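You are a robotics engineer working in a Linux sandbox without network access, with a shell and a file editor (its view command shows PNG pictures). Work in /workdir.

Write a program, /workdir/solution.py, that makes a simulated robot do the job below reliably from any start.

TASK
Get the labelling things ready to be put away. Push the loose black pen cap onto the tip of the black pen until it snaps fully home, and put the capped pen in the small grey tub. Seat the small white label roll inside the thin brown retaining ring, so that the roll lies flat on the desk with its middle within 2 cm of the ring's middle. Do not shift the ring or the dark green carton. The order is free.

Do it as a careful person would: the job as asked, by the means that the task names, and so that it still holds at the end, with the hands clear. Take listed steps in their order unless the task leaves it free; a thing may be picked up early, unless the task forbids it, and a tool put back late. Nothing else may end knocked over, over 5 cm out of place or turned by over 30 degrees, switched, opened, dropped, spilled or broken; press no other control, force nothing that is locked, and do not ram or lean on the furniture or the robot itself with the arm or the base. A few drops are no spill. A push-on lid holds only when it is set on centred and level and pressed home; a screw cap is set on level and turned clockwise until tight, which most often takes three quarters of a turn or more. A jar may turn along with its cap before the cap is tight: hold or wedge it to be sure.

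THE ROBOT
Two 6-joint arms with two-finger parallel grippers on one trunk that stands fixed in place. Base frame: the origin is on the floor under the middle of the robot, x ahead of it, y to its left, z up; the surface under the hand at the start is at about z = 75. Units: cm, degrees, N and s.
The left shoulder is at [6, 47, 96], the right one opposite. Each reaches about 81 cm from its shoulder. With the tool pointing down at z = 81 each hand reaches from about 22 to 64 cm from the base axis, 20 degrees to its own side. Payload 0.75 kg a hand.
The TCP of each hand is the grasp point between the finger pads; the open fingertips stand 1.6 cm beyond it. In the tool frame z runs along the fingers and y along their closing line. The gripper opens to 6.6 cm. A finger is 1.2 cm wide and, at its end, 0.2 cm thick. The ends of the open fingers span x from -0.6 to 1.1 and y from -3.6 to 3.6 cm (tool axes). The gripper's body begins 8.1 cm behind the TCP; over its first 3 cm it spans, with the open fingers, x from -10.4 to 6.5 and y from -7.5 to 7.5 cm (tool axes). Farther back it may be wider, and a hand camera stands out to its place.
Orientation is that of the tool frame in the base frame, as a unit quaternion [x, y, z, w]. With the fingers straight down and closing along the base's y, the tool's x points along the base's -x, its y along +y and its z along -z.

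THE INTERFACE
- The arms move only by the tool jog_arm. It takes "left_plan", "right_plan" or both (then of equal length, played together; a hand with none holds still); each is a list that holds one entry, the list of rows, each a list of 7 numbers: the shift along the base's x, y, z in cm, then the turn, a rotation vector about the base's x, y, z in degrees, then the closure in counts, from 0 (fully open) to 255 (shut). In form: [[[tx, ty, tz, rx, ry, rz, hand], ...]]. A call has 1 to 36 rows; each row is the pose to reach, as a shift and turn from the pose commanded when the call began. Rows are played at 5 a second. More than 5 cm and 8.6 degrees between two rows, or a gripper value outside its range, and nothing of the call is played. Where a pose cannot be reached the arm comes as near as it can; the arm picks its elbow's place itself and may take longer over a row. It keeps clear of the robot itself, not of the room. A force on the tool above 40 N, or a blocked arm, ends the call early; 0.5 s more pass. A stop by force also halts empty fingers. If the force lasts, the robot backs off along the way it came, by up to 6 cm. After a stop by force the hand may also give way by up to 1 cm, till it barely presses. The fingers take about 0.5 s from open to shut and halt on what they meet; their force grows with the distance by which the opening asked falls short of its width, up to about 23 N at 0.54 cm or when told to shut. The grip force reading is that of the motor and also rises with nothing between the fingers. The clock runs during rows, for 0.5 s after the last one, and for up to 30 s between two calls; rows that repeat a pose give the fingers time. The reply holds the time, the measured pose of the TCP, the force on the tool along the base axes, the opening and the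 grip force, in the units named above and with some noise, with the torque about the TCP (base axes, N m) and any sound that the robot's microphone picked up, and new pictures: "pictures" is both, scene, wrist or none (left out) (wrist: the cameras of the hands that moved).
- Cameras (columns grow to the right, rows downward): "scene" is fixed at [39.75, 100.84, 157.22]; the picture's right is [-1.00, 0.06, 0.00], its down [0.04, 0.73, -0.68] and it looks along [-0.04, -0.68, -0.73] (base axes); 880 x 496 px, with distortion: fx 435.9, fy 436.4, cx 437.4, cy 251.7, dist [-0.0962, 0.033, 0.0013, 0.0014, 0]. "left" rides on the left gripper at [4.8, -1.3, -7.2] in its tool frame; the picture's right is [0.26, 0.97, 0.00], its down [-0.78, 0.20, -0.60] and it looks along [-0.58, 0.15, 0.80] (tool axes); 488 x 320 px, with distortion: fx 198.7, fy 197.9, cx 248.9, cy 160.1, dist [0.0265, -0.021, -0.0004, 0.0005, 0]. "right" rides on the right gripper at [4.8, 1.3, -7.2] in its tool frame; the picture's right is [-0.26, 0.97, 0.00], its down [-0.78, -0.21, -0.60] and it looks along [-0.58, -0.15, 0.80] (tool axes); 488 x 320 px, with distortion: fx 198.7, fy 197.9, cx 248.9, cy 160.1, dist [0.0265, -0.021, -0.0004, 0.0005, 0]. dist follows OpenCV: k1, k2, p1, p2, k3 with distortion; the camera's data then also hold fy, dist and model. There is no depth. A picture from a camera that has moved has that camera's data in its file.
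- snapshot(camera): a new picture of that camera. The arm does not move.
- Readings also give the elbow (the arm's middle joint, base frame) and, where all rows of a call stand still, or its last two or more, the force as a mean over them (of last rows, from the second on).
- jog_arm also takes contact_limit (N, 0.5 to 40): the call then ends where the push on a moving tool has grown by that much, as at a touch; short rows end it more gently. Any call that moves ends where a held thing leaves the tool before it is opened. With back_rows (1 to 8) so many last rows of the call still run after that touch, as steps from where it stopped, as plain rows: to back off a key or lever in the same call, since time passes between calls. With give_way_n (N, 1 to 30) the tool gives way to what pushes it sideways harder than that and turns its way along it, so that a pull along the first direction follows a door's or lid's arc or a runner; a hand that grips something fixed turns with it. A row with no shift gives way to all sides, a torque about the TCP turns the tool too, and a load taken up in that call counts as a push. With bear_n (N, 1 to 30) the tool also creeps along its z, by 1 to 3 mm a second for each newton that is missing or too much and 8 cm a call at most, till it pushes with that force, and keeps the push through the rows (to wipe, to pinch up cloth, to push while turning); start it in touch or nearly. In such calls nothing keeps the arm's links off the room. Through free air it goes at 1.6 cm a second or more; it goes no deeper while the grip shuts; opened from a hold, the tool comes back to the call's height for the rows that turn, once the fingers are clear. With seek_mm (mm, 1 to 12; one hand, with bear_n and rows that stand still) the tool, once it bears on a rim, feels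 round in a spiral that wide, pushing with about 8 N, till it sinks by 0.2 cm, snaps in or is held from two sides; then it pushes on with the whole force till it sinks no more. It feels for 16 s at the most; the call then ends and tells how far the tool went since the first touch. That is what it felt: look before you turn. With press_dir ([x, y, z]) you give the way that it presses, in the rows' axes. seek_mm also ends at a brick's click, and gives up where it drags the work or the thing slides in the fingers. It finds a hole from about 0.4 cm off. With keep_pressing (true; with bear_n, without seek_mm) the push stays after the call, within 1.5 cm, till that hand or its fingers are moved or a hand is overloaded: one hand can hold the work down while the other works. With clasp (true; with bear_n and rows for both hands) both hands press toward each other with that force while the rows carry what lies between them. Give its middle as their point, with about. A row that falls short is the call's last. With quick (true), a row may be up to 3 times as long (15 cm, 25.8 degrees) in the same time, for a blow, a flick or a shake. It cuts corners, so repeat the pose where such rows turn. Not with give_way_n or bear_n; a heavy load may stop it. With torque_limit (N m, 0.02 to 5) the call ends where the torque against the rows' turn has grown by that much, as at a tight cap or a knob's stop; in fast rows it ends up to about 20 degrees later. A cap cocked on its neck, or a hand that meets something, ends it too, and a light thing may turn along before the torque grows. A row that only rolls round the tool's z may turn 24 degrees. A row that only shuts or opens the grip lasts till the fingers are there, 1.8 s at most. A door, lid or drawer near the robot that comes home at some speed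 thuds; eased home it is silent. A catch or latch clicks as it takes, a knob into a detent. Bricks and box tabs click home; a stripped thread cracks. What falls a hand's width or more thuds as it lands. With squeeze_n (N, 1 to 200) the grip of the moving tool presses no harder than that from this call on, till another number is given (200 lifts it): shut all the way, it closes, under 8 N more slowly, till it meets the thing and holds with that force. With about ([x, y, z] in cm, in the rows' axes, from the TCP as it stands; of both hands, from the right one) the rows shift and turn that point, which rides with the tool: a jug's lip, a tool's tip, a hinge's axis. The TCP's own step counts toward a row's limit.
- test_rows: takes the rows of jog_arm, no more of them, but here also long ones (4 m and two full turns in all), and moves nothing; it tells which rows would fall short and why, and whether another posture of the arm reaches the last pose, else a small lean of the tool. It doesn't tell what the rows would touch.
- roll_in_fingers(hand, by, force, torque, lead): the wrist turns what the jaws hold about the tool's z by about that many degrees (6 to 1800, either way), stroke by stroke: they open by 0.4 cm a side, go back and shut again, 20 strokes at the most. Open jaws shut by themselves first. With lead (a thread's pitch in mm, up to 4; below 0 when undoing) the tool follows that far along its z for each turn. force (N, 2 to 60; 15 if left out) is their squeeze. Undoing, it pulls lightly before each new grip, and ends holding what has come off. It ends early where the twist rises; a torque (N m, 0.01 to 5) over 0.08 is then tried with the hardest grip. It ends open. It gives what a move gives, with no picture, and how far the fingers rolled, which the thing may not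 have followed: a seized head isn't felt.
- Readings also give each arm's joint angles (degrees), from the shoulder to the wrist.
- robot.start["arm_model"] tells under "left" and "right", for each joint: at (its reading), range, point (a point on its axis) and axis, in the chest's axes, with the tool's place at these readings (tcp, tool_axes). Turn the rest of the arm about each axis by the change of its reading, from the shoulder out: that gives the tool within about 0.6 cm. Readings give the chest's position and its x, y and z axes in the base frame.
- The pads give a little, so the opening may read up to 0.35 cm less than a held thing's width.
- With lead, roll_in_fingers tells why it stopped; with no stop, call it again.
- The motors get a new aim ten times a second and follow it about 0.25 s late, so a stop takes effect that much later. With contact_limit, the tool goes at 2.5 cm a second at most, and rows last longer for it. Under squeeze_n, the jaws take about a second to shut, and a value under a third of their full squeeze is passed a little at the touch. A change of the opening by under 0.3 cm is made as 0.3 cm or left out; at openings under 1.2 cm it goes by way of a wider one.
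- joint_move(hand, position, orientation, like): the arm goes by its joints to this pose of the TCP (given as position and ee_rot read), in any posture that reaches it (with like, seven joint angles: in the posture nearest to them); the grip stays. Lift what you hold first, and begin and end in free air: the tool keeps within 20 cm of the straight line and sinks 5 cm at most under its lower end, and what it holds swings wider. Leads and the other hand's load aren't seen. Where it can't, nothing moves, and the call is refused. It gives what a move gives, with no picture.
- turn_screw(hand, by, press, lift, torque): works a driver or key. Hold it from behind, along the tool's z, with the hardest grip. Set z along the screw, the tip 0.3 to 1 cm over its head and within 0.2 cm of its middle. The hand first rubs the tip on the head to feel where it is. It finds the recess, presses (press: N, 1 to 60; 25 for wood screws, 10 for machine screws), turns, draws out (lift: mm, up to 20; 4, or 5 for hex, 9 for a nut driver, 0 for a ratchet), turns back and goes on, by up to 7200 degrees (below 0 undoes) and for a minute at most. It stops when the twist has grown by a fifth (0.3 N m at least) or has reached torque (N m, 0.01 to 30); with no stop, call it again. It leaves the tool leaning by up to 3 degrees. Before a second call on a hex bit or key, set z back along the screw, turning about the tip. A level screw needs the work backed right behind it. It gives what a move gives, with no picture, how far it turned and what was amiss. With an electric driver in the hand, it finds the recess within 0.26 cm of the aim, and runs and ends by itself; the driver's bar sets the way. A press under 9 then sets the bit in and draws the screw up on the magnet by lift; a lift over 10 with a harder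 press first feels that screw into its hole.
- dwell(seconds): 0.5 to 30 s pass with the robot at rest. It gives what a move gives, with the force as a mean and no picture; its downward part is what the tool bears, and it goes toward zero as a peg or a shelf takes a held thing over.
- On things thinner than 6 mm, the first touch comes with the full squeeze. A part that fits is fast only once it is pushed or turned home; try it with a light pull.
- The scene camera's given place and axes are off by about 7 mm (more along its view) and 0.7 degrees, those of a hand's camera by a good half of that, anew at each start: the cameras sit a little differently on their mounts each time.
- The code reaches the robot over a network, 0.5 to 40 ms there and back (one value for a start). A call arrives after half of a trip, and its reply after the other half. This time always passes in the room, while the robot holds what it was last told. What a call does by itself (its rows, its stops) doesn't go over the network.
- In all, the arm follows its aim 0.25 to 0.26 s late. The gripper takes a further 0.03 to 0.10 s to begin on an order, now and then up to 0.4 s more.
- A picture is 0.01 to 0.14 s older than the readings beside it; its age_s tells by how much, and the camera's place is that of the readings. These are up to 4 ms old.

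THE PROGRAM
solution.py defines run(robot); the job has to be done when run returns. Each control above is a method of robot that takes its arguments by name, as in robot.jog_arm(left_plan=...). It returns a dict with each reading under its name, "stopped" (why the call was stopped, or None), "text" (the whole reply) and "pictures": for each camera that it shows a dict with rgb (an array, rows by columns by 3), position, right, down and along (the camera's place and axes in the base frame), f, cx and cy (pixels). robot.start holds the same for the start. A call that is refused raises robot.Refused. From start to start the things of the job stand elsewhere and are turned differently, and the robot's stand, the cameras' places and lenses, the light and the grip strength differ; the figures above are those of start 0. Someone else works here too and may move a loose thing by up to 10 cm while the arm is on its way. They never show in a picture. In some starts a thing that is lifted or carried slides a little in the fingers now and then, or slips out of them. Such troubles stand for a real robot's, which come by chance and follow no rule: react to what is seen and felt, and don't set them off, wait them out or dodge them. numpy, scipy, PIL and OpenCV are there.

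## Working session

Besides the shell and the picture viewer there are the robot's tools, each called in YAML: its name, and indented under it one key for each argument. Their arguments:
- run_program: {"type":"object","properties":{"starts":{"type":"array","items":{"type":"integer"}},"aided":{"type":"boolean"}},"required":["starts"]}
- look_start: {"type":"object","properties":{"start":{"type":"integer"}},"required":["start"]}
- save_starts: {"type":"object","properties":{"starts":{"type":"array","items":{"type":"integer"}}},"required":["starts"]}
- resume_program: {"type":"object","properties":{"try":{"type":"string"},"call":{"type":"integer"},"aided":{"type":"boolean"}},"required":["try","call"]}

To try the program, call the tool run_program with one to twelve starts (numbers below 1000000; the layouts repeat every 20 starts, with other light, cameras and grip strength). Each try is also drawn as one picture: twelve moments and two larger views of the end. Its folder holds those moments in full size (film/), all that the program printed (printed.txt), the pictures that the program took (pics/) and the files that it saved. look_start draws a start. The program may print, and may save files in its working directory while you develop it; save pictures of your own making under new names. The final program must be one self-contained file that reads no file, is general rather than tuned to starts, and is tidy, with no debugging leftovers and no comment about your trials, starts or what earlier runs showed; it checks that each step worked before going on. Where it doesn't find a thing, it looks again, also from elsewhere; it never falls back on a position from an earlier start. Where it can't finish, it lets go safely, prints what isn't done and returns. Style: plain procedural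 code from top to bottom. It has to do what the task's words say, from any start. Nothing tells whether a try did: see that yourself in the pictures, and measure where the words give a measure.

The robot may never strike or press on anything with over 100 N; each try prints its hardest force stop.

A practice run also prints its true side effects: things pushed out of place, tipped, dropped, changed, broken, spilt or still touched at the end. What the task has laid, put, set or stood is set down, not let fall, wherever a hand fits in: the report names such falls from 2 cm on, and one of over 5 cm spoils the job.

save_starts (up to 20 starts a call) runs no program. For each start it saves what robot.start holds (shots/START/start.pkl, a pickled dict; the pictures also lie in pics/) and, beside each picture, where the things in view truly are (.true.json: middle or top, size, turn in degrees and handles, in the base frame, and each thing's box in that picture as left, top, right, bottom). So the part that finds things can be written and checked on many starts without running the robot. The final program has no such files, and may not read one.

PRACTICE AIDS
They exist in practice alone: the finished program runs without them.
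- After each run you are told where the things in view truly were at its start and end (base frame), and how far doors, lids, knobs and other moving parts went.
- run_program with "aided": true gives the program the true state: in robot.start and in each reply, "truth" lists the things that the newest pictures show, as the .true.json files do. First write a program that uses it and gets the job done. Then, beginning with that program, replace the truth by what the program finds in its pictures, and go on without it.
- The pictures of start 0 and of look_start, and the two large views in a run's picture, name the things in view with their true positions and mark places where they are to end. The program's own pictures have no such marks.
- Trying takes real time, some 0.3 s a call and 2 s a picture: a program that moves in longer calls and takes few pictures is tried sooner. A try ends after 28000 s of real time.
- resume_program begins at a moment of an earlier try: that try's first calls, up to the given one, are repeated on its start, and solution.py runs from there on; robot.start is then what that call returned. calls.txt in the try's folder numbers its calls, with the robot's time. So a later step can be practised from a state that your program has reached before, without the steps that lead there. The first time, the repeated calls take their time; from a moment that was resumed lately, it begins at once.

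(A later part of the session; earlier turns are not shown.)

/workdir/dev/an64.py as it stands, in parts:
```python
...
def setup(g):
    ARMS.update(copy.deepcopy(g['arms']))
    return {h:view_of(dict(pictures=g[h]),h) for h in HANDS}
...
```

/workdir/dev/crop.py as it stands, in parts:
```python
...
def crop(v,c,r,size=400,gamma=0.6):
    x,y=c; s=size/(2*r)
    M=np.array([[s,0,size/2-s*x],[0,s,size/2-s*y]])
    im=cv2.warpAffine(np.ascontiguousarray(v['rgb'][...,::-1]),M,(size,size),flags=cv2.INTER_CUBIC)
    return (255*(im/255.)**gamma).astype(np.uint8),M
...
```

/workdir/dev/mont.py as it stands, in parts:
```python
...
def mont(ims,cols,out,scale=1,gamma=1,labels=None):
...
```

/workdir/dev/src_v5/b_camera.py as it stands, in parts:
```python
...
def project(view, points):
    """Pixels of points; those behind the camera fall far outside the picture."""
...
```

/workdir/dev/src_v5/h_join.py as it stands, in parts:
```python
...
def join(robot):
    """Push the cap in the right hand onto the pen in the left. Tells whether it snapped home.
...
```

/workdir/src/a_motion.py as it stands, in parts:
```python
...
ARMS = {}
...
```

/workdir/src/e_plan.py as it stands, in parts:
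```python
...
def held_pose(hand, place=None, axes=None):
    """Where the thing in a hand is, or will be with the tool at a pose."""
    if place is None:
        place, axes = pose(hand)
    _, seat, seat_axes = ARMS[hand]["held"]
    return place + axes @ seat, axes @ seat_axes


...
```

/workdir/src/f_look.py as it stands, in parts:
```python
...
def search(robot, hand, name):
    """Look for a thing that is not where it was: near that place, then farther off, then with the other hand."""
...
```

```bash
cd /workdir/dev; cat crop.py ld.py an50.py an54.py mont.py | head -120; cat ../runs/032_start208/notes.txt | grep -v "^.* thread" | cut -c1-190 | sed -n 1,110p
```

```text
from ld import *
def crop(v,c,r,size=400,gamma=0.6):
    x,y=c; s=size/(2*r)
    M=np.array([[s,0,size/2-s*x],[0,s,size/2-s*y]])
    im=cv2.warpAffine(np.ascontiguousarray(v['rgb'][...,::-1]),M,(size,size),flags=cv2.INTER_CUBIC)
    return (255*(im/255.)**gamma).astype(np.uint8),M
def draw(v,edges,place,axes,size=400,r=None,gamma=0.6):
    px,_,_=contour(v,edges,place,axes)
    if len(px)==0: return np.zeros((size,size,3),np.uint8)
    c=(px.max(0)+px.min(0))/2; r=r or max(25,(px.max(0)-px.min(0)).max()*0.6)
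    im,M=crop(v,c,r,size,gamma)
    for q in px@M[:,:2].T+M[:,2]: cv2.circle(im,tuple(np.round(q*16).astype(int)),18,(0,0,255),-1,16,4)
    return im
def unwrap(v,place,axes,x0,x1,hw=1.2,s=100,gamma=0.6):
    a=axes[:,0]; u=unit(np.cross(a,v['eye']-place))
    X,Y=np.meshgrid(np.arange(x0,x1,1/s),np.arange(-hw,hw,1/s))
    p=project(v,place+X[...,None]*a+Y[...,None]*u).astype(np.float32)
    im=cv2.remap(np.ascontiguousarray(v['rgb'][...,::-1]),p[...,0],p[...,1],cv2.INTER_CUBIC)
    im=(255*(im/255.)**gamma).astype(np.uint8)
    for x in np.arange(np.ceil(x0*2)/2,x1,0.5):
        for y in (-1,-0.5,0,0.5,1): cv2.circle(im,(int(round((x-x0)*s)),int(round((y+hw)*s))),2 if x%1==0 else 1,(0,255,255) if x else (0,0,255),-1)
    return im
import pickle,sys,glob,numpy as np,cv2
np.set_printoptions(precision=2,suppress=True,linewidth=200)
def note(*a): print(*[np.round(x,2).tolist() if isinstance(x,(np.ndarray,float,np.floating)) else x for x in a])
for _f in sorted(glob.glob('/workdir/src/*.py')): exec(compile(open(_f).read(),_f,'exec'))
from mont import mont
class R0: pass
def load_run(path,cal=True):
    L=pickle.load(open(path+'/log.pkl','rb')); r=R0(); r.start=L[0][2]; set_up(r)
    if cal:
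        for h in HANDS: ARMS[h]['offset'],ARMS[h]['mount']=L[-1][3]['cal'][h]
    V=[]
    for i,(n,kw,o,ex) in enumerate(L):
        if 'left_ee_rot' in o: take_readings(o)
        if n=='snapshot' and kw['camera'] in HANDS:
            v=view_of(o,kw['camera']); v['call']=i; v['stack']=ex['stack']; v['truth']=o.get('truth'); V.append(v)
    return L,V
NAMES={'carton':'sealed cragfil carton','tub':'desk waste tub','roll':'small label roll','ring':'brown rubber band','pen':'gel pen','cap':'pen cap'}
def truth(L,upto=None):
    T={}
    for l in L[:upto]:
        for x in l[2].get('truth') or []: T[x['name']]=x
    out={}
    for k,n in NAMES.items():
        if n in T: out[k]=np.array(T[n]['centre'])+[0,0,{'carton':5.15,'tub':3,'roll':1.8}.get(k,0)],T[n].get('yaw',0),T[n].get('tilt',0)
    return out
from ld import *
run=sys.argv[1]; a,b=int(sys.argv[2]),int(sys.argv[3])
L=pickle.load(open(run+'/log.pkl','rb'))
for i,l in enumerate(L[a:b],a):
    T={x['name']:x for x in l[2].get('truth') or []}
    p,c=T.get('gel pen'),T.get('pen cap')
    o=l[2]
    print(i,l[0][:4],l[3]['stack'][-3:-1] if l[0]!='snapshot' else l[1]['camera'],'pen',p and (p['centre'],p.get('yaw'),p.get('tilt')),'cap',c and (c['centre'],c.get('yaw'),c.get('tilt')),o.get('left_finger_gap'),o.get('right_finger_gap'),o.get('left_wrist_force'),o.get('right_wrist_force'))
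from crop import *
import copy
run=sys.argv[1]
L=pickle.load(open(run+'/log.pkl','rb')); r=R0(); r.start=L[0][2]; set_up(r)
ims=[];lab=[]
for i in map(int,sys.argv[2:]):
    a,t=copy.deepcopy(L[i+1][3]['state']); ARMS.update(copy.deepcopy(L[i][3]['state'][0]))
    for h in HANDS: ARMS[h]['held']=a[h]['held']
    for j in (i-1,i):
        v=view_of(L[j][2],L[j][1]['camera']); p,ax=held_pose('right')
        im,M=crop(v,project(v,p+1.2*ax[:,0]),50,400,0.5)
        px=contour(v,shell_edges if v['hand']=='right' else mouth_edges,p,ax)[0]
        for q in px@M[:,:2].T+M[:,2]: cv2.circle(im,tuple(np.round(q*16).astype(int)),14,(0,0,255),-1,16,4)
        ims.append(im); lab.append('%d %s'%(j,v['hand']))
mont(ims,4,'/workdir/v/a.png',labels=lab)
import sys,cv2,numpy as np
def mont(ims,cols,out,scale=1,gamma=1,labels=None):
    o=[]
    for i,im in enumerate(ims):
        if isinstance(im,str): im=cv2.imread(im)
        im=(255*(im/255.)**gamma).astype(np.uint8)
        if scale!=1: im=cv2.resize(im,None,fx=scale,fy=scale,interpolation=cv2.INTER_CUBIC if scale>1 else cv2.INTER_AREA)
        im=np.ascontiguousarray(im)
        if labels: cv2.putText(im,str(labels[i]),(3,14),0,0.5,(0,255,255),1)
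        o.append(im)
    H=max(i.shape[0] for i in o);W=max(i.shape[1] for i in o)
    o=[cv2.copyMakeBorder(i,0,H-i.shape[0],0,W-i.shape[1],0) for i in o]
    while len(o)%cols:o.append(o[0]*0)
    cv2.imwrite(out,np.vstack([np.hstack(o[i:i+cols]) for i in range(0,len(o),cols)]))
if __name__=='__main__':
    mont(sys.argv[4:],int(sys.argv[1]),'/workdir/v/a.png',float(sys.argv[2]),float(sys.argv[3]),[a.split('/')[-1] for a in sys.argv[4:]])
31 [72, 43, 62, 75, 51, 18, 85, 37, 0, 17, 66, 92, 77, 56, 98, 78, 77, 100]
31 carton [48.75, -0.42, 85.47] -0.65
31 tub [46.85, 17.17, 80.88] 51.55
31 roll [41.03, -13.87, 78.84] -0.0
31 ring [36.77, -26.01, 75.25] 0.01
31 pen [52.76, 3.73, 85.99] -0.87
31 cap [48.53, -4.23, 86.03] 89.38
32 grasp 0 45 0 True 0.4
38 seen pen [52.65, 3.74, 85.99] -0.64
38 grasp 0 45 0 True 0.4
47 down [-0.1, -0.04, -0.01]
49 gap pen 0.84
55 grasp 0 45 0 True 0.4
61 seen cap [48.5, -4.16, 86.1] 89.34
61 grasp 0 45 0 True 0.4
66 down [-0.02, -0.06, 0.0]
68 gap cap 1.08
72 REPLY jog_arm attempt/cap_pen/join/settle/glide/follow/play stopped in row 3 (right hand): the held thing left the tool; the commanded pose is now the measured one []
72 TROUBLE cap_pen the cap slipped out of the fingers
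80 search cap [44.8, -2.34, 86.04] 46.31
80 grasp 0 40 0 True 0.4
87 seen cap [44.72, -2.36, 86.08] 46.84
87 grasp 0 40 0 True 0.4
92 down [-0.13, 0.03, -0.13]
93 down up [-0.15, 0.1, 0.25]
94 down [0.05, 0.08, 0.18]
96 gap cap 1.08
104 gauge pen 0.58 51 0.72 50 moved [0.32, 0.01, 0.1] [-0.89, -0.6]
109 gauge pen 0.57 51 0.79 72 moved [-0.04, -0.01, -0.03] [0.52, -0.17]
109 gauge cap 0.47 35 0.66 24 moved [-0.03, -0.24, 0.79] [0.07, 0.01]
113 gauge pen 0.56 51 0.63 61 moved [0.03, -0.01, -0.07] [-0.48, 0.61]
113 gauge cap 0.5 35 0.44 24 moved [0.33, 0.12, 0.21] [0.19, 0.0]
141 press 1.5 5.68 [-0.03, -0.0, -0.04]
142 press 3.0 5.66 [-0.04, -0.0, -0.1]
143 press 4.5 5.65 [-0.02, -0.0, -0.12]
144 press 6.0 5.64 [-0.03, -0.0, -0.14]
145 press 7.5 5.65 [-0.1, 0.0, -0.13]
146 press 9.0 5.64 [-0.06, 0.0, -0.11]
147 press 10.5 5.65 [-0.09, 0.0, -0.08]
148 REPLY jog_arm attempt/cap_pen/join/press/nudge/play stopped in row 1 (left hand): the force on the tool passed its limit at 40 N (the readings are from after the stop); the commanded pos
148 TROUBLE cap_pen stopped in row 1 (left hand): the force on the tool passed its limit at 40 N (the readings are from after the stop); the commanded pose is now the measured one
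154 gauge pen 0.49 51 0.69 42 moved [-0.05, -0.04, -0.15] [-0.02, -0.31]
159 gauge pen 0.65 51 0.78 60 moved [-0.01, 0.04, 0.19] [-0.35, -2.46]
159 gauge cap 0.47 33 0.57 24 moved [-0.11, -0.02, -0.06] [0.15, 0.01]
163 gauge pen 0.56 51 0.68 63 moved [0.03, 0.01, 0.01] [0.31, -0.16]
163 gauge cap 0.5 33 0.49 24 moved [-0.05, -0.03, 0.07] [-0.24, -0.0]
190 press 1.5 5.8 [-0.07, -0.0, -0.08]
191 press 3.0 5.79 [-0.06, -0.0, -0.14]
192 press 4.5 5.79 [-0.05, -0.0, -0.13]
193 press 6.0 5.78 [-0.07, -0.0, -0.07]
194 press 7.5 5.79 [-0.09, -0.0, -0.07]
195 press 9.0 5.77 [-0.08, -0.0, -0.08]
196 press 10.5 5.8 [-0.06, 0.0, -0.03]
197 press 12.0 5.77 [-0.05, -0.0, -0.06]
199 failed round
202 back 7.29 [0.05, -0.0, 0.04]
206 gauge pen 0.53 51 0.8 56 moved [0.02, -0.02, -0.02] [-1.42, -2.37]
206 gauge cap 0.55 30 0.71 24 moved [-1.4, 0.04, -0.25] [-1.58, -0.0]
215 gauge pen 0.53 51 0.7 82 moved [0.24, -0.01, -0.01] [0.31, 6.08]
215 gauge cap 0.59 34 0.29 24 moved [1.49, 0.01, 0.41] [0.69, -0.05]
240 press 1.5 4.88 [-0.14, 0.02, -0.31]
241 press 3.0 4.73 [-0.18, 0.02, -0.26]
242 press 4.5 4.45 [-0.31, 0.02, -0.18]
244 failed round
247 back 7.05 [0.04, -0.03, 0.3]
251 gauge pen 0.63 51 0.56 86 moved [-0.36, 0.03, 0.01] [0.6, 5.9]
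251 gauge cap 0.53 35 0.33 24 moved [2.52, 0.38, -0.87] [2.05, -0.22]
252 failed round
255 back 7.25 [-0.1, 0.01, 0.04]
269 down [0.02, 0.0, 0.25]
270 down [0.01, -0.01, 0.07]
280 down [-0.13, 0.02, -0.13]
281 down up [-0.17, 0.11, -0.01]
284 TROUBLE cap_pen the cap does not snap on
287 grasp 0 45 0 True 0.4
294 seen pen [48.68, 1.2, 85.95] -15.16
294 grasp 0 45 0 True 0.32
301 down [0.13, -0.05, 0.24]
302 down [0.01, 0.03, -0.04]
304 gap pen 0.84
310 grasp 0 45 0 True 0.32
317 seen cap [45.09, -1.73, 86.03] 45.59
317 grasp 0 45 0 True 0.4
322 down [0.03, 0.17, 0.17]
323 down [-0.08, -0.07, -0.13]
325 gap cap 1.12
333 gauge pen 0.58 51 0.71 47 moved [0.31, 0.01, 0.13] [-1.33, 1.06]
338 gauge pen 0.62 51 0.77 72 moved [-0.05, 0.0, 0.03] [0.01, -0.65]
338 gauge cap 0.5 34 0.62 24 moved [-0.34, -0.21, 0.7] [0.03, 0.0]
342 gauge pen 0.51 51 0.69 64 moved [-0.16, 0.01, 0.06] [2.49, -1.11]
342 gauge cap 0.47 39 0.49 24 moved [0.53, 0.06, 0.06] [0.14, 0.0]
368 failed round
371 back 7.32 [-0.07, 0.0, 0.02]
375 gauge pen 0.61 51 0.8 55 moved [0.09, 0.0, -0.05] [-2.6, 2.34]
375 gauge cap 0.55 34 0.43 24 moved [0.18, 0.07, -0.54] [-0.18, -0.0]
376 failed round
379 back 7.4 [0.07, -0.01, 0.17]
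383 gauge pen 0.65 51 0.77 87 moved [0.04, -0.01, -0.05] [-0.26, 0.57]
383 gauge cap 0.53 34 0.52 24 moved [-0.01, -0.03, 0.15] [0.64, 0.05]
384 failed round
387 back 7.32 [0.16, 0.0, 0.1]
398 down [-0.03, 0.01, 0.14]
399 down [0.07, -0.05, 0.15]
400 down [0.06, -0.09, 0.1]
416 down [-0.03, -0.05, 0.13]
417 down [0.13, 0.09, 0.09]
420 TROUBLE cap_pen the cap does not snap on
423 grasp 0 45 0 True 0.4
430 seen pen [48.72, 1.18, 85.99] -15.93
430 grasp 0 45 0 True 0.4
```

View /workdir/runs/031_start208/film.png

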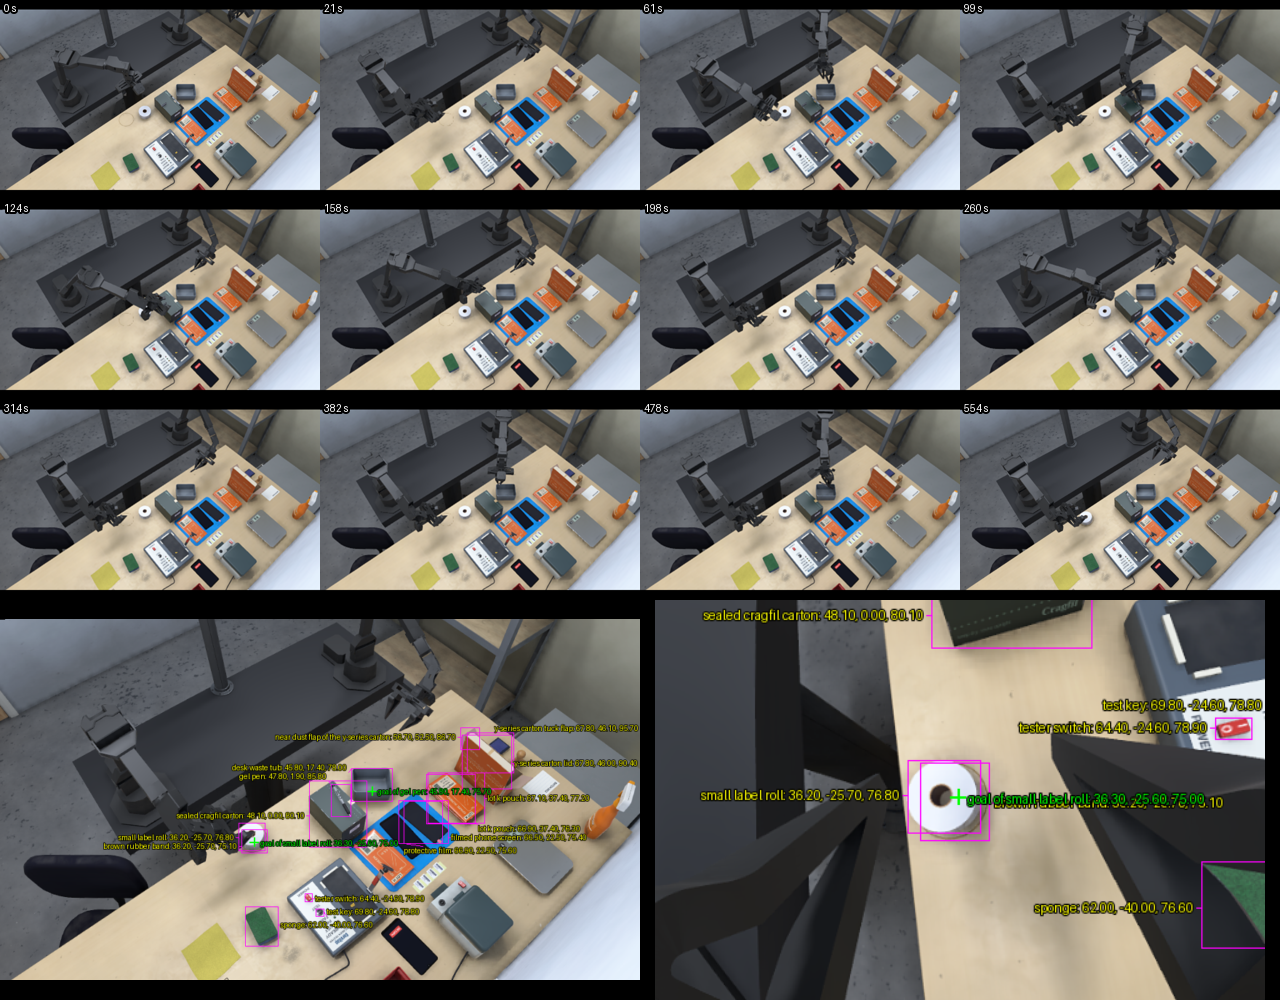

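```bash
cd /workdir/runs/031_start208; ls pics | grep png | tr '\n' ' '; sed -n 60,150p calls.txt | tr '\n' ';'
```

```text
000_left.png 000_right.png 000_scene.png 003_left.png 004_right.png 006_left.png 007_right.png 010_left.png 011_right.png 013_left.png 014_right.png 017_left.png 018_right.png 020_left.png 021_right.png 024_left.png 025_right.png 029_left.png 030_right.png 034_right.png 038_left.png 042_left.png 044_left.png 047_left.png 055_left.png 067_right.png 069_right.png 071_right.png 080_right.png 087_left.png 088_right.png 093_left.png 094_right.png 097_left.png 098_right.png 106_right.png 109_right.png 111_right.png 114_right.png 116_right.png 118_right.png 120_right.png 124_left.png 126_left.png 129_left.png 131_left.png 133_left.png 136_left.png 138_left.png 143_right.png 145_right.png 147_right.png 150_right.png 152_right.png 154_right.png 156_right.png 160_left.png 162_left.png 165_left.png 167_left.png 169_left.png 171_left.png 173_left.png 178_right.png 180_right.png 182_right.png 185_right.png 187_right.png 189_right.png 191_right.png 195_left.png 197_left.png 199_left.png 201_left.png 203_left.png 206_left.png 208_left.png 212_right.png 214_right.png 217_right.png 219_right.png 221_right.png 223_right.png 225_right.png 229_left.png 231_left.png 233_left.png 236_left.png 238_left.png 240_left.png 242_left.png 261_right.png 263_right.png 265_right.png 277_right.png 281_right.png 284_right.png 286_right.png 297_right.png 299_right.png 60 131.9 s jog_arm;61 132.7 s jog_arm;62 133.4 s jog_arm;63 134.2 s jog_arm;64 135.1 s jog_arm;65 136.0 s jog_arm;66 136.0 s snapshot;67 137.4 s jog_arm;68 139.2 s jog_arm;69 141.4 s jog_arm;70 144.8 s jog_arm;71 146.0 s jog_arm;72 146.1 s snapshot;73 146.1 s snapshot;74 147.1 s jog_arm;75 147.8 s jog_arm;76 148.8 s jog_arm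;77 148.8 s snapshot;78 148.9 s snapshot;79 150.4 s jog_arm;80 151.3 s jog_arm;81 151.3 s snapshot;82 151.4 s snapshot;83 152.5 s jog_arm;84 153.3 s jog_arm;85 154.4 s jog_arm;86 158.2 s jog_arm;87 160.2 s jog_arm;88 165.4 s jog_arm;89 165.4 s snapshot;90 167.3 s jog_arm;91 167.3 s snapshot;92 174.3 s jog_arm;93 174.4 s snapshot;94 182.0 s jog_arm;95 182.0 s snapshot;96 184.2 s jog_arm;97 184.3 s snapshot;98 186.7 s jog_arm;99 186.8 s snapshot;100 189.2 s jog_arm;101 189.2 s snapshot;102 198.1 s jog_arm;103 204.9 s jog_arm;104 205.0 s snapshot;105 206.8 s jog_arm;106 206.9 s snapshot;107 213.5 s jog_arm;108 213.6 s snapshot;109 221.0 s jog_arm;110 221.1 s snapshot;111 223.6 s jog_arm;112 223.6 s snapshot;113 226.0 s jog_arm;114 226.1 s snapshot;115 228.1 s jog_arm;116 228.2 s snapshot;117 236.1 s jog_arm;118 237.3 s jog_arm;119 243.5 s jog_arm;120 243.6 s snapshot;121 245.4 s jog_arm;122 245.4 s snapshot;123 252.5 s jog_arm;124 252.5 s snapshot;125 259.7 s jog_arm;126 259.8 s snapshot;127 262.0 s jog_arm;128 262.1 s snapshot;129 264.5 s jog_arm;130 264.5 s snapshot;131 266.9 s jog_arm;132 267.0 s snapshot;133 276.0 s jog_arm;134 283.1 s jog_arm;135 283.1 s snapshot;136 284.9 s jog_arm;137 285.0 s snapshot;138 291.6 s jog_arm;139 291.7 s snapshot;140 299.1 s jog_arm;141 299.1 s snapshot;142 301.6 s jog_arm;143 301.6 s snapshot;144 304.0 s jog_arm;145 304.1 s snapshot;146 306.3 s jog_arm;147 306.4 s snapshot;148 314.0 s jog_arm;149 315.1 s jog_arm;150 321.2 s jog_arm;
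```

```bash
cd /workdir/runs/031_start208/pics; python3 /workdir/dev/mont.py 3 0.9 0.7 080_right.png 087_left.png 088_right.png 097_left.png 098_right.png 106_right.png 109_right.png 111_right.png 114_right.png 116_right.png 124_left.png 126_left.png
```

```text
(no output)
```

View /workdir/v/a.png

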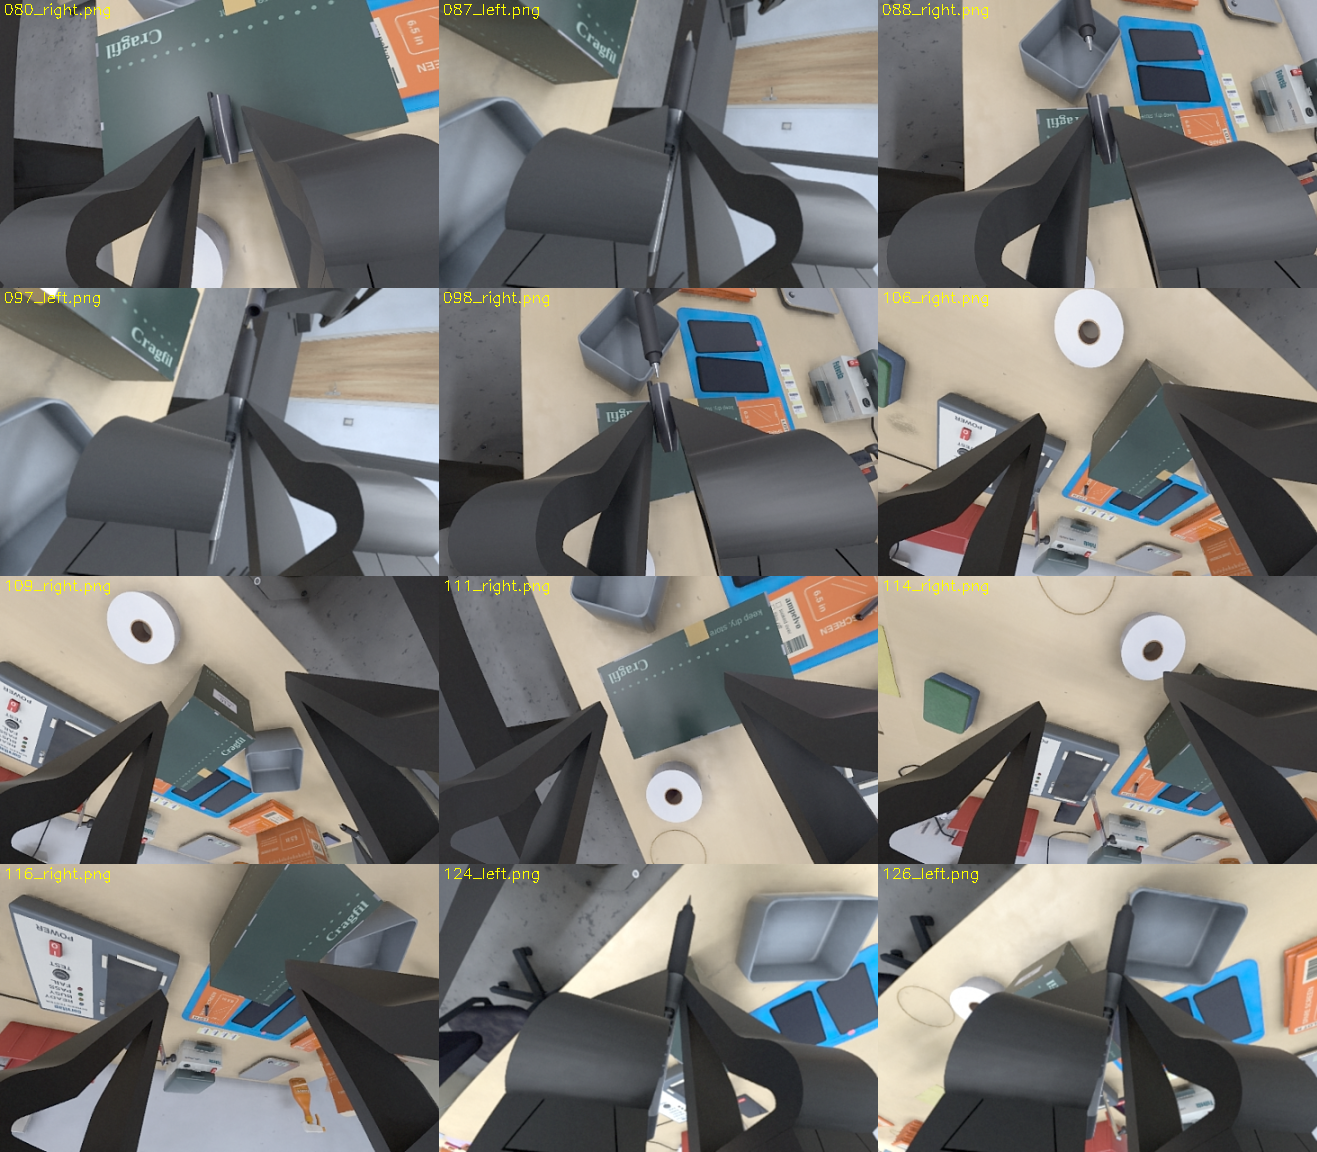

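```bash
cd /workdir/runs/031_start208/pics; python3 - <<'E'
import cv2,sys
sys.path.insert(0,'/workdir/dev')
from mont import mont
def c(f,x,y,r=50):
    im=cv2.imread(f); im=cv2.copyMakeBorder(im,r,r,r,r,0); return cv2.resize(im[y:y+2*r,x:x+2*r],(400,400),interpolation=cv2.INTER_CUBIC)
f0=cv2.imread('../film/00_0s.png'); f1=cv2.imread('../film/11_554s.png'); print(f0.shape)
s=f0.shape[1]/320
def d(im):
    x,y=int(195*s),int(125*s); r=int(35*s); return cv2.resize(im[y-r:y+r,x-r:x+r],(400,400),interpolation=cv2.INTER_CUBIC)
mont([c('111_right.png',460,35),c('106_right.png',235,225),c('116_right.png',225,160),d(f0),d(f1),c('080_right.png',440,40)],3,'/workdir/v/a.png',gamma=0.7,labels=['111','106','116','start','end','080 before'])
E
```

```text
(400, 640, 3)
```

View /workdir/v/a.png

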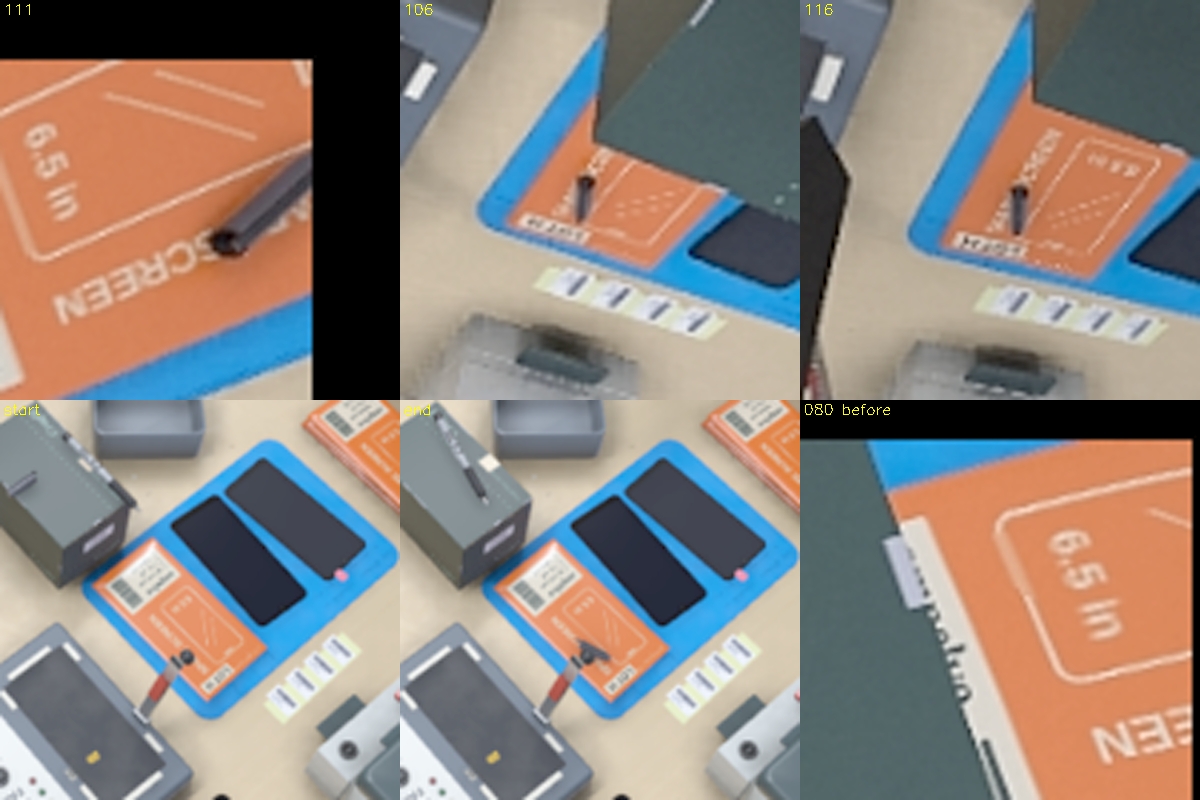

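```bash
cd /workdir/runs; for d in 02[4-9]_* 03[02]_*; do [ -f $d/notes.txt ] || continue; python3 - $d <<'E'
import sys,re
d=sys.argv[1]; N=open(d+'/notes.txt').read().split('\n'); out=[]; want=False; lastg=''; lastd=''
for l in N:
    if ' grasp ' in l: lastg=' '.join(l.split()[3:5]+l.split()[-1:])
    if ' down ' in l: lastd=l.split('[')[1][:-1].split(',')[-1]
    if 'gap cap' in l: out.append('| g(%s) dz%s gap %s'%(lastg,lastd,l.split()[-1])); want=True
    if 'gauge cap' in l and want: out.append(' '.join(l.split()[3:4]+l.split()[5:6])+' '+re.search(r'moved (\[.*?\])',l).group(1)); want=False
print(d,' '.join(out))
E
done
```

```text
024_start16 | g(45 0 0.4) dz -0.05 gap 1.09 0.69 0.89 [-0.22, -0.02, 0.31]
024_start17 | g(45 0 0.4) dz -0.07 gap 1.13 0.78 0.87 [-0.04, -0.17, 0.1]
024_start19 | g(45 0 0.4) dz 0.05 gap 1.06 0.58 0.85 [-0.12, -0.02, 0.24]
024_start6 | g(45 0 0.4) dz -0.08 gap 1.08 0.58 0.92 [-0.15, -0.02, 0.42]
025_start1 | g(45 0 0.4) dz -0.07 gap 0.9 0.59 0.86 [0.09, 0.03, 0.3]
025_start2 | g(45 0 0.4) dz 0.02 gap 1.12 0.55 0.32 [-0.14, -0.05, 0.38]
025_start3 | g(45 0 0.4) dz -0.07 gap 0.88 | g(45 0 0.4) dz 0.06 gap 1.08 | g(45 0 0.4) dz -0.01 gap 1.08 0.6 0.9 [-0.21, -0.18, 0.35]
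025_start4 | g(45 0 0.4) dz 0.08 gap 0.91 | g(45 0 0.4) dz -0.05 gap 1.1 0.61 0.72 [-0.11, 0.0, 0.2]
025_start5 | g(45 0 0.4) dz -0.0 gap 1.1 0.66 0.94 [-0.06, -0.11, 0.22]
025_start8 | g(45 0 0.4) dz 0.05 gap 1.09 0.53 0.94 [-0.34, -0.06, 0.89]
026_start25 | g(45 0 0.4) dz 0.03 gap 1.12 0.69 0.88 [-0.22, -0.04, 0.26]
026_start27 | g(45 0 0.4) dz -0.1 gap 1.1
026_start32 | g(45 0 0.4) dz 0.02 gap 0.88 0.69 0.76 [-0.09, -0.03, 0.46]
026_start34 | g(45 0 0.4) dz 0.08 gap 1.13 0.65 0.94 [-0.16, -0.12, 0.35]
026_start35 | g(45 0 0.4) dz -0.04 gap 1.12 0.75 0.88 [-0.16, -0.07, 0.2]
026_start39 | g(45 0 0.4) dz -0.01 gap 1.1 0.61 0.93 [-0.2, -0.07, 0.36]
028_start41 | g(45 0 0.4) dz 0.07 gap 1.1 0.74 0.87 [-0.2, -0.09, 0.46]
028_start43 | g(45 0 0.4) dz -0.01 gap 1.09 0.61 0.88 [-0.26, -0.09, 0.49]
028_start44 | g(45 0 0.4) dz -0.06 gap 1.11 0.72 0.85 [-0.1, -0.04, 0.22]
028_start46 | g(45 0 0.4) dz 0.01 gap 1.13 0.7 0.93 [-0.19, -0.02, 0.27]
028_start47 | g(45 0 0.4) dz -0.14 gap 0.91 0.65 0.84 [-0.22, -0.08, 0.43]
028_start49 | g(45 0 0.4) dz -0.05 gap 1.06 0.59 0.92 [-0.08, -0.01, 0.48]
028_start50 | g(45 0 0.4) dz 0.07 gap 1.05 0.56 0.91 [-0.48, -0.05, 0.67]
028_start52 | g(45 0 0.4) dz -0.1 gap 0.89 0.64 0.81 [0.06, 0.02, 0.08]
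029_start42 | g(45 0 0.4) dz -0.07 gap 1.11 0.63 0.92 [-0.2, -0.02, 0.21]
029_start45 | g(45 0 0.4) dz 0.08 gap 0.93 0.79 0.94 [-0.25, -0.03, 0.73]
029_start48 | g(45 0 0.4) dz -0.03 gap 0.94 0.65 0.91 [-0.35, -0.06, 0.72] | g(45 0 0.4) dz -0.03 gap 0.9 0.71 0.93 [-0.33, -0.05, 0.76]
029_start50 | g(45 0 0.4) dz 0.05 gap 1.11 0.64 0.93 [-0.25, -0.09, 0.43]
029_start51 | g(45 0 0.4) dz 0.05 gap 1.12 0.71 0.92 [-0.53, -0.13, 0.96]
029_start52 | g(45 0 0.4) dz 0.05 gap 0.89 0.65 0.93 [-0.05, 0.06, 0.15]
030_start51 | g(45 0 0.4) dz -0.0 gap 1.07 0.6 0.91 [-0.15, 0.02, 0.24]
030_start52 | g(45 0 0.4) dz -0.09 gap 0.89 0.5 0.91 [-0.2, -0.03, 0.46]
030_start53 | g(45 0 0.4) dz -0.01 gap 0.9 0.75 0.91 [-0.21, -0.07, 0.6]
030_start54 | g(45 0 0.4) dz 0.01 gap 1.09 0.62 0.89 [-0.17, -0.07, 0.24]
030_start55 | g(45 0 0.4) dz -0.04 gap 0.92 0.63 0.95 [-0.19, 0.01, 0.86]
030_start56 | g(45 0 0.4) dz 0.09 gap 0.9 0.67 0.92 [-0.08, 0.02, 0.5]
032_start208 | g(45 0 0.4) dz 0.0 gap 1.08 | g(40 0 0.4) dz 0.18 gap 1.08 0.47 0.66 [-0.03, -0.24, 0.79] | g(45 0 0.4) dz -0.13 gap 1.12 0.5 0.62 [-0.34, -0.21, 0.7] | g(45 0 0.4) dz 0.05 gap 1.08 0.71 0.64 [0.0, 0.12, 0.37]
```

```bash
cd /workdir/dev; cat > an67.py <<'E'
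from an64 import *
S=[g for g in G if g['run'].startswith('032')]
seen=set();N=[]
for g in G:
    if g['run'] not in seen and g['run'] in('030_start51','030_start52','030_start55','025_start2'): N.append(g); seen.add(g['run'])
pickS=[S[0],S[1],S[7],S[8],S[-2],S[-1]]+N[:2]
ims=[];lab=[]
for g in pickS:
    V=setup(g); ARMS['right']['held']=g['after']['right']['held']; p,a=held_pose('right')
    for h in ('right','left'):
        im,M=crop(V[h],project(V[h],p+(0.3 if h=='right' else 1.5)*a[:,0]),55 if h=='right' else 28,320,0.5)
        ims.append(im); lab.append('%s %d %s'%(g['run'][-3:],g['call'],h))
mont(ims,4,'/workdir/v/a.png',labels=lab); print([g['call'] for g in S])
E
python3 an67.py
```

```text
[109, 113, 159, 163, 206, 215, 251, 338, 342, 375, 383, 473, 476]
```

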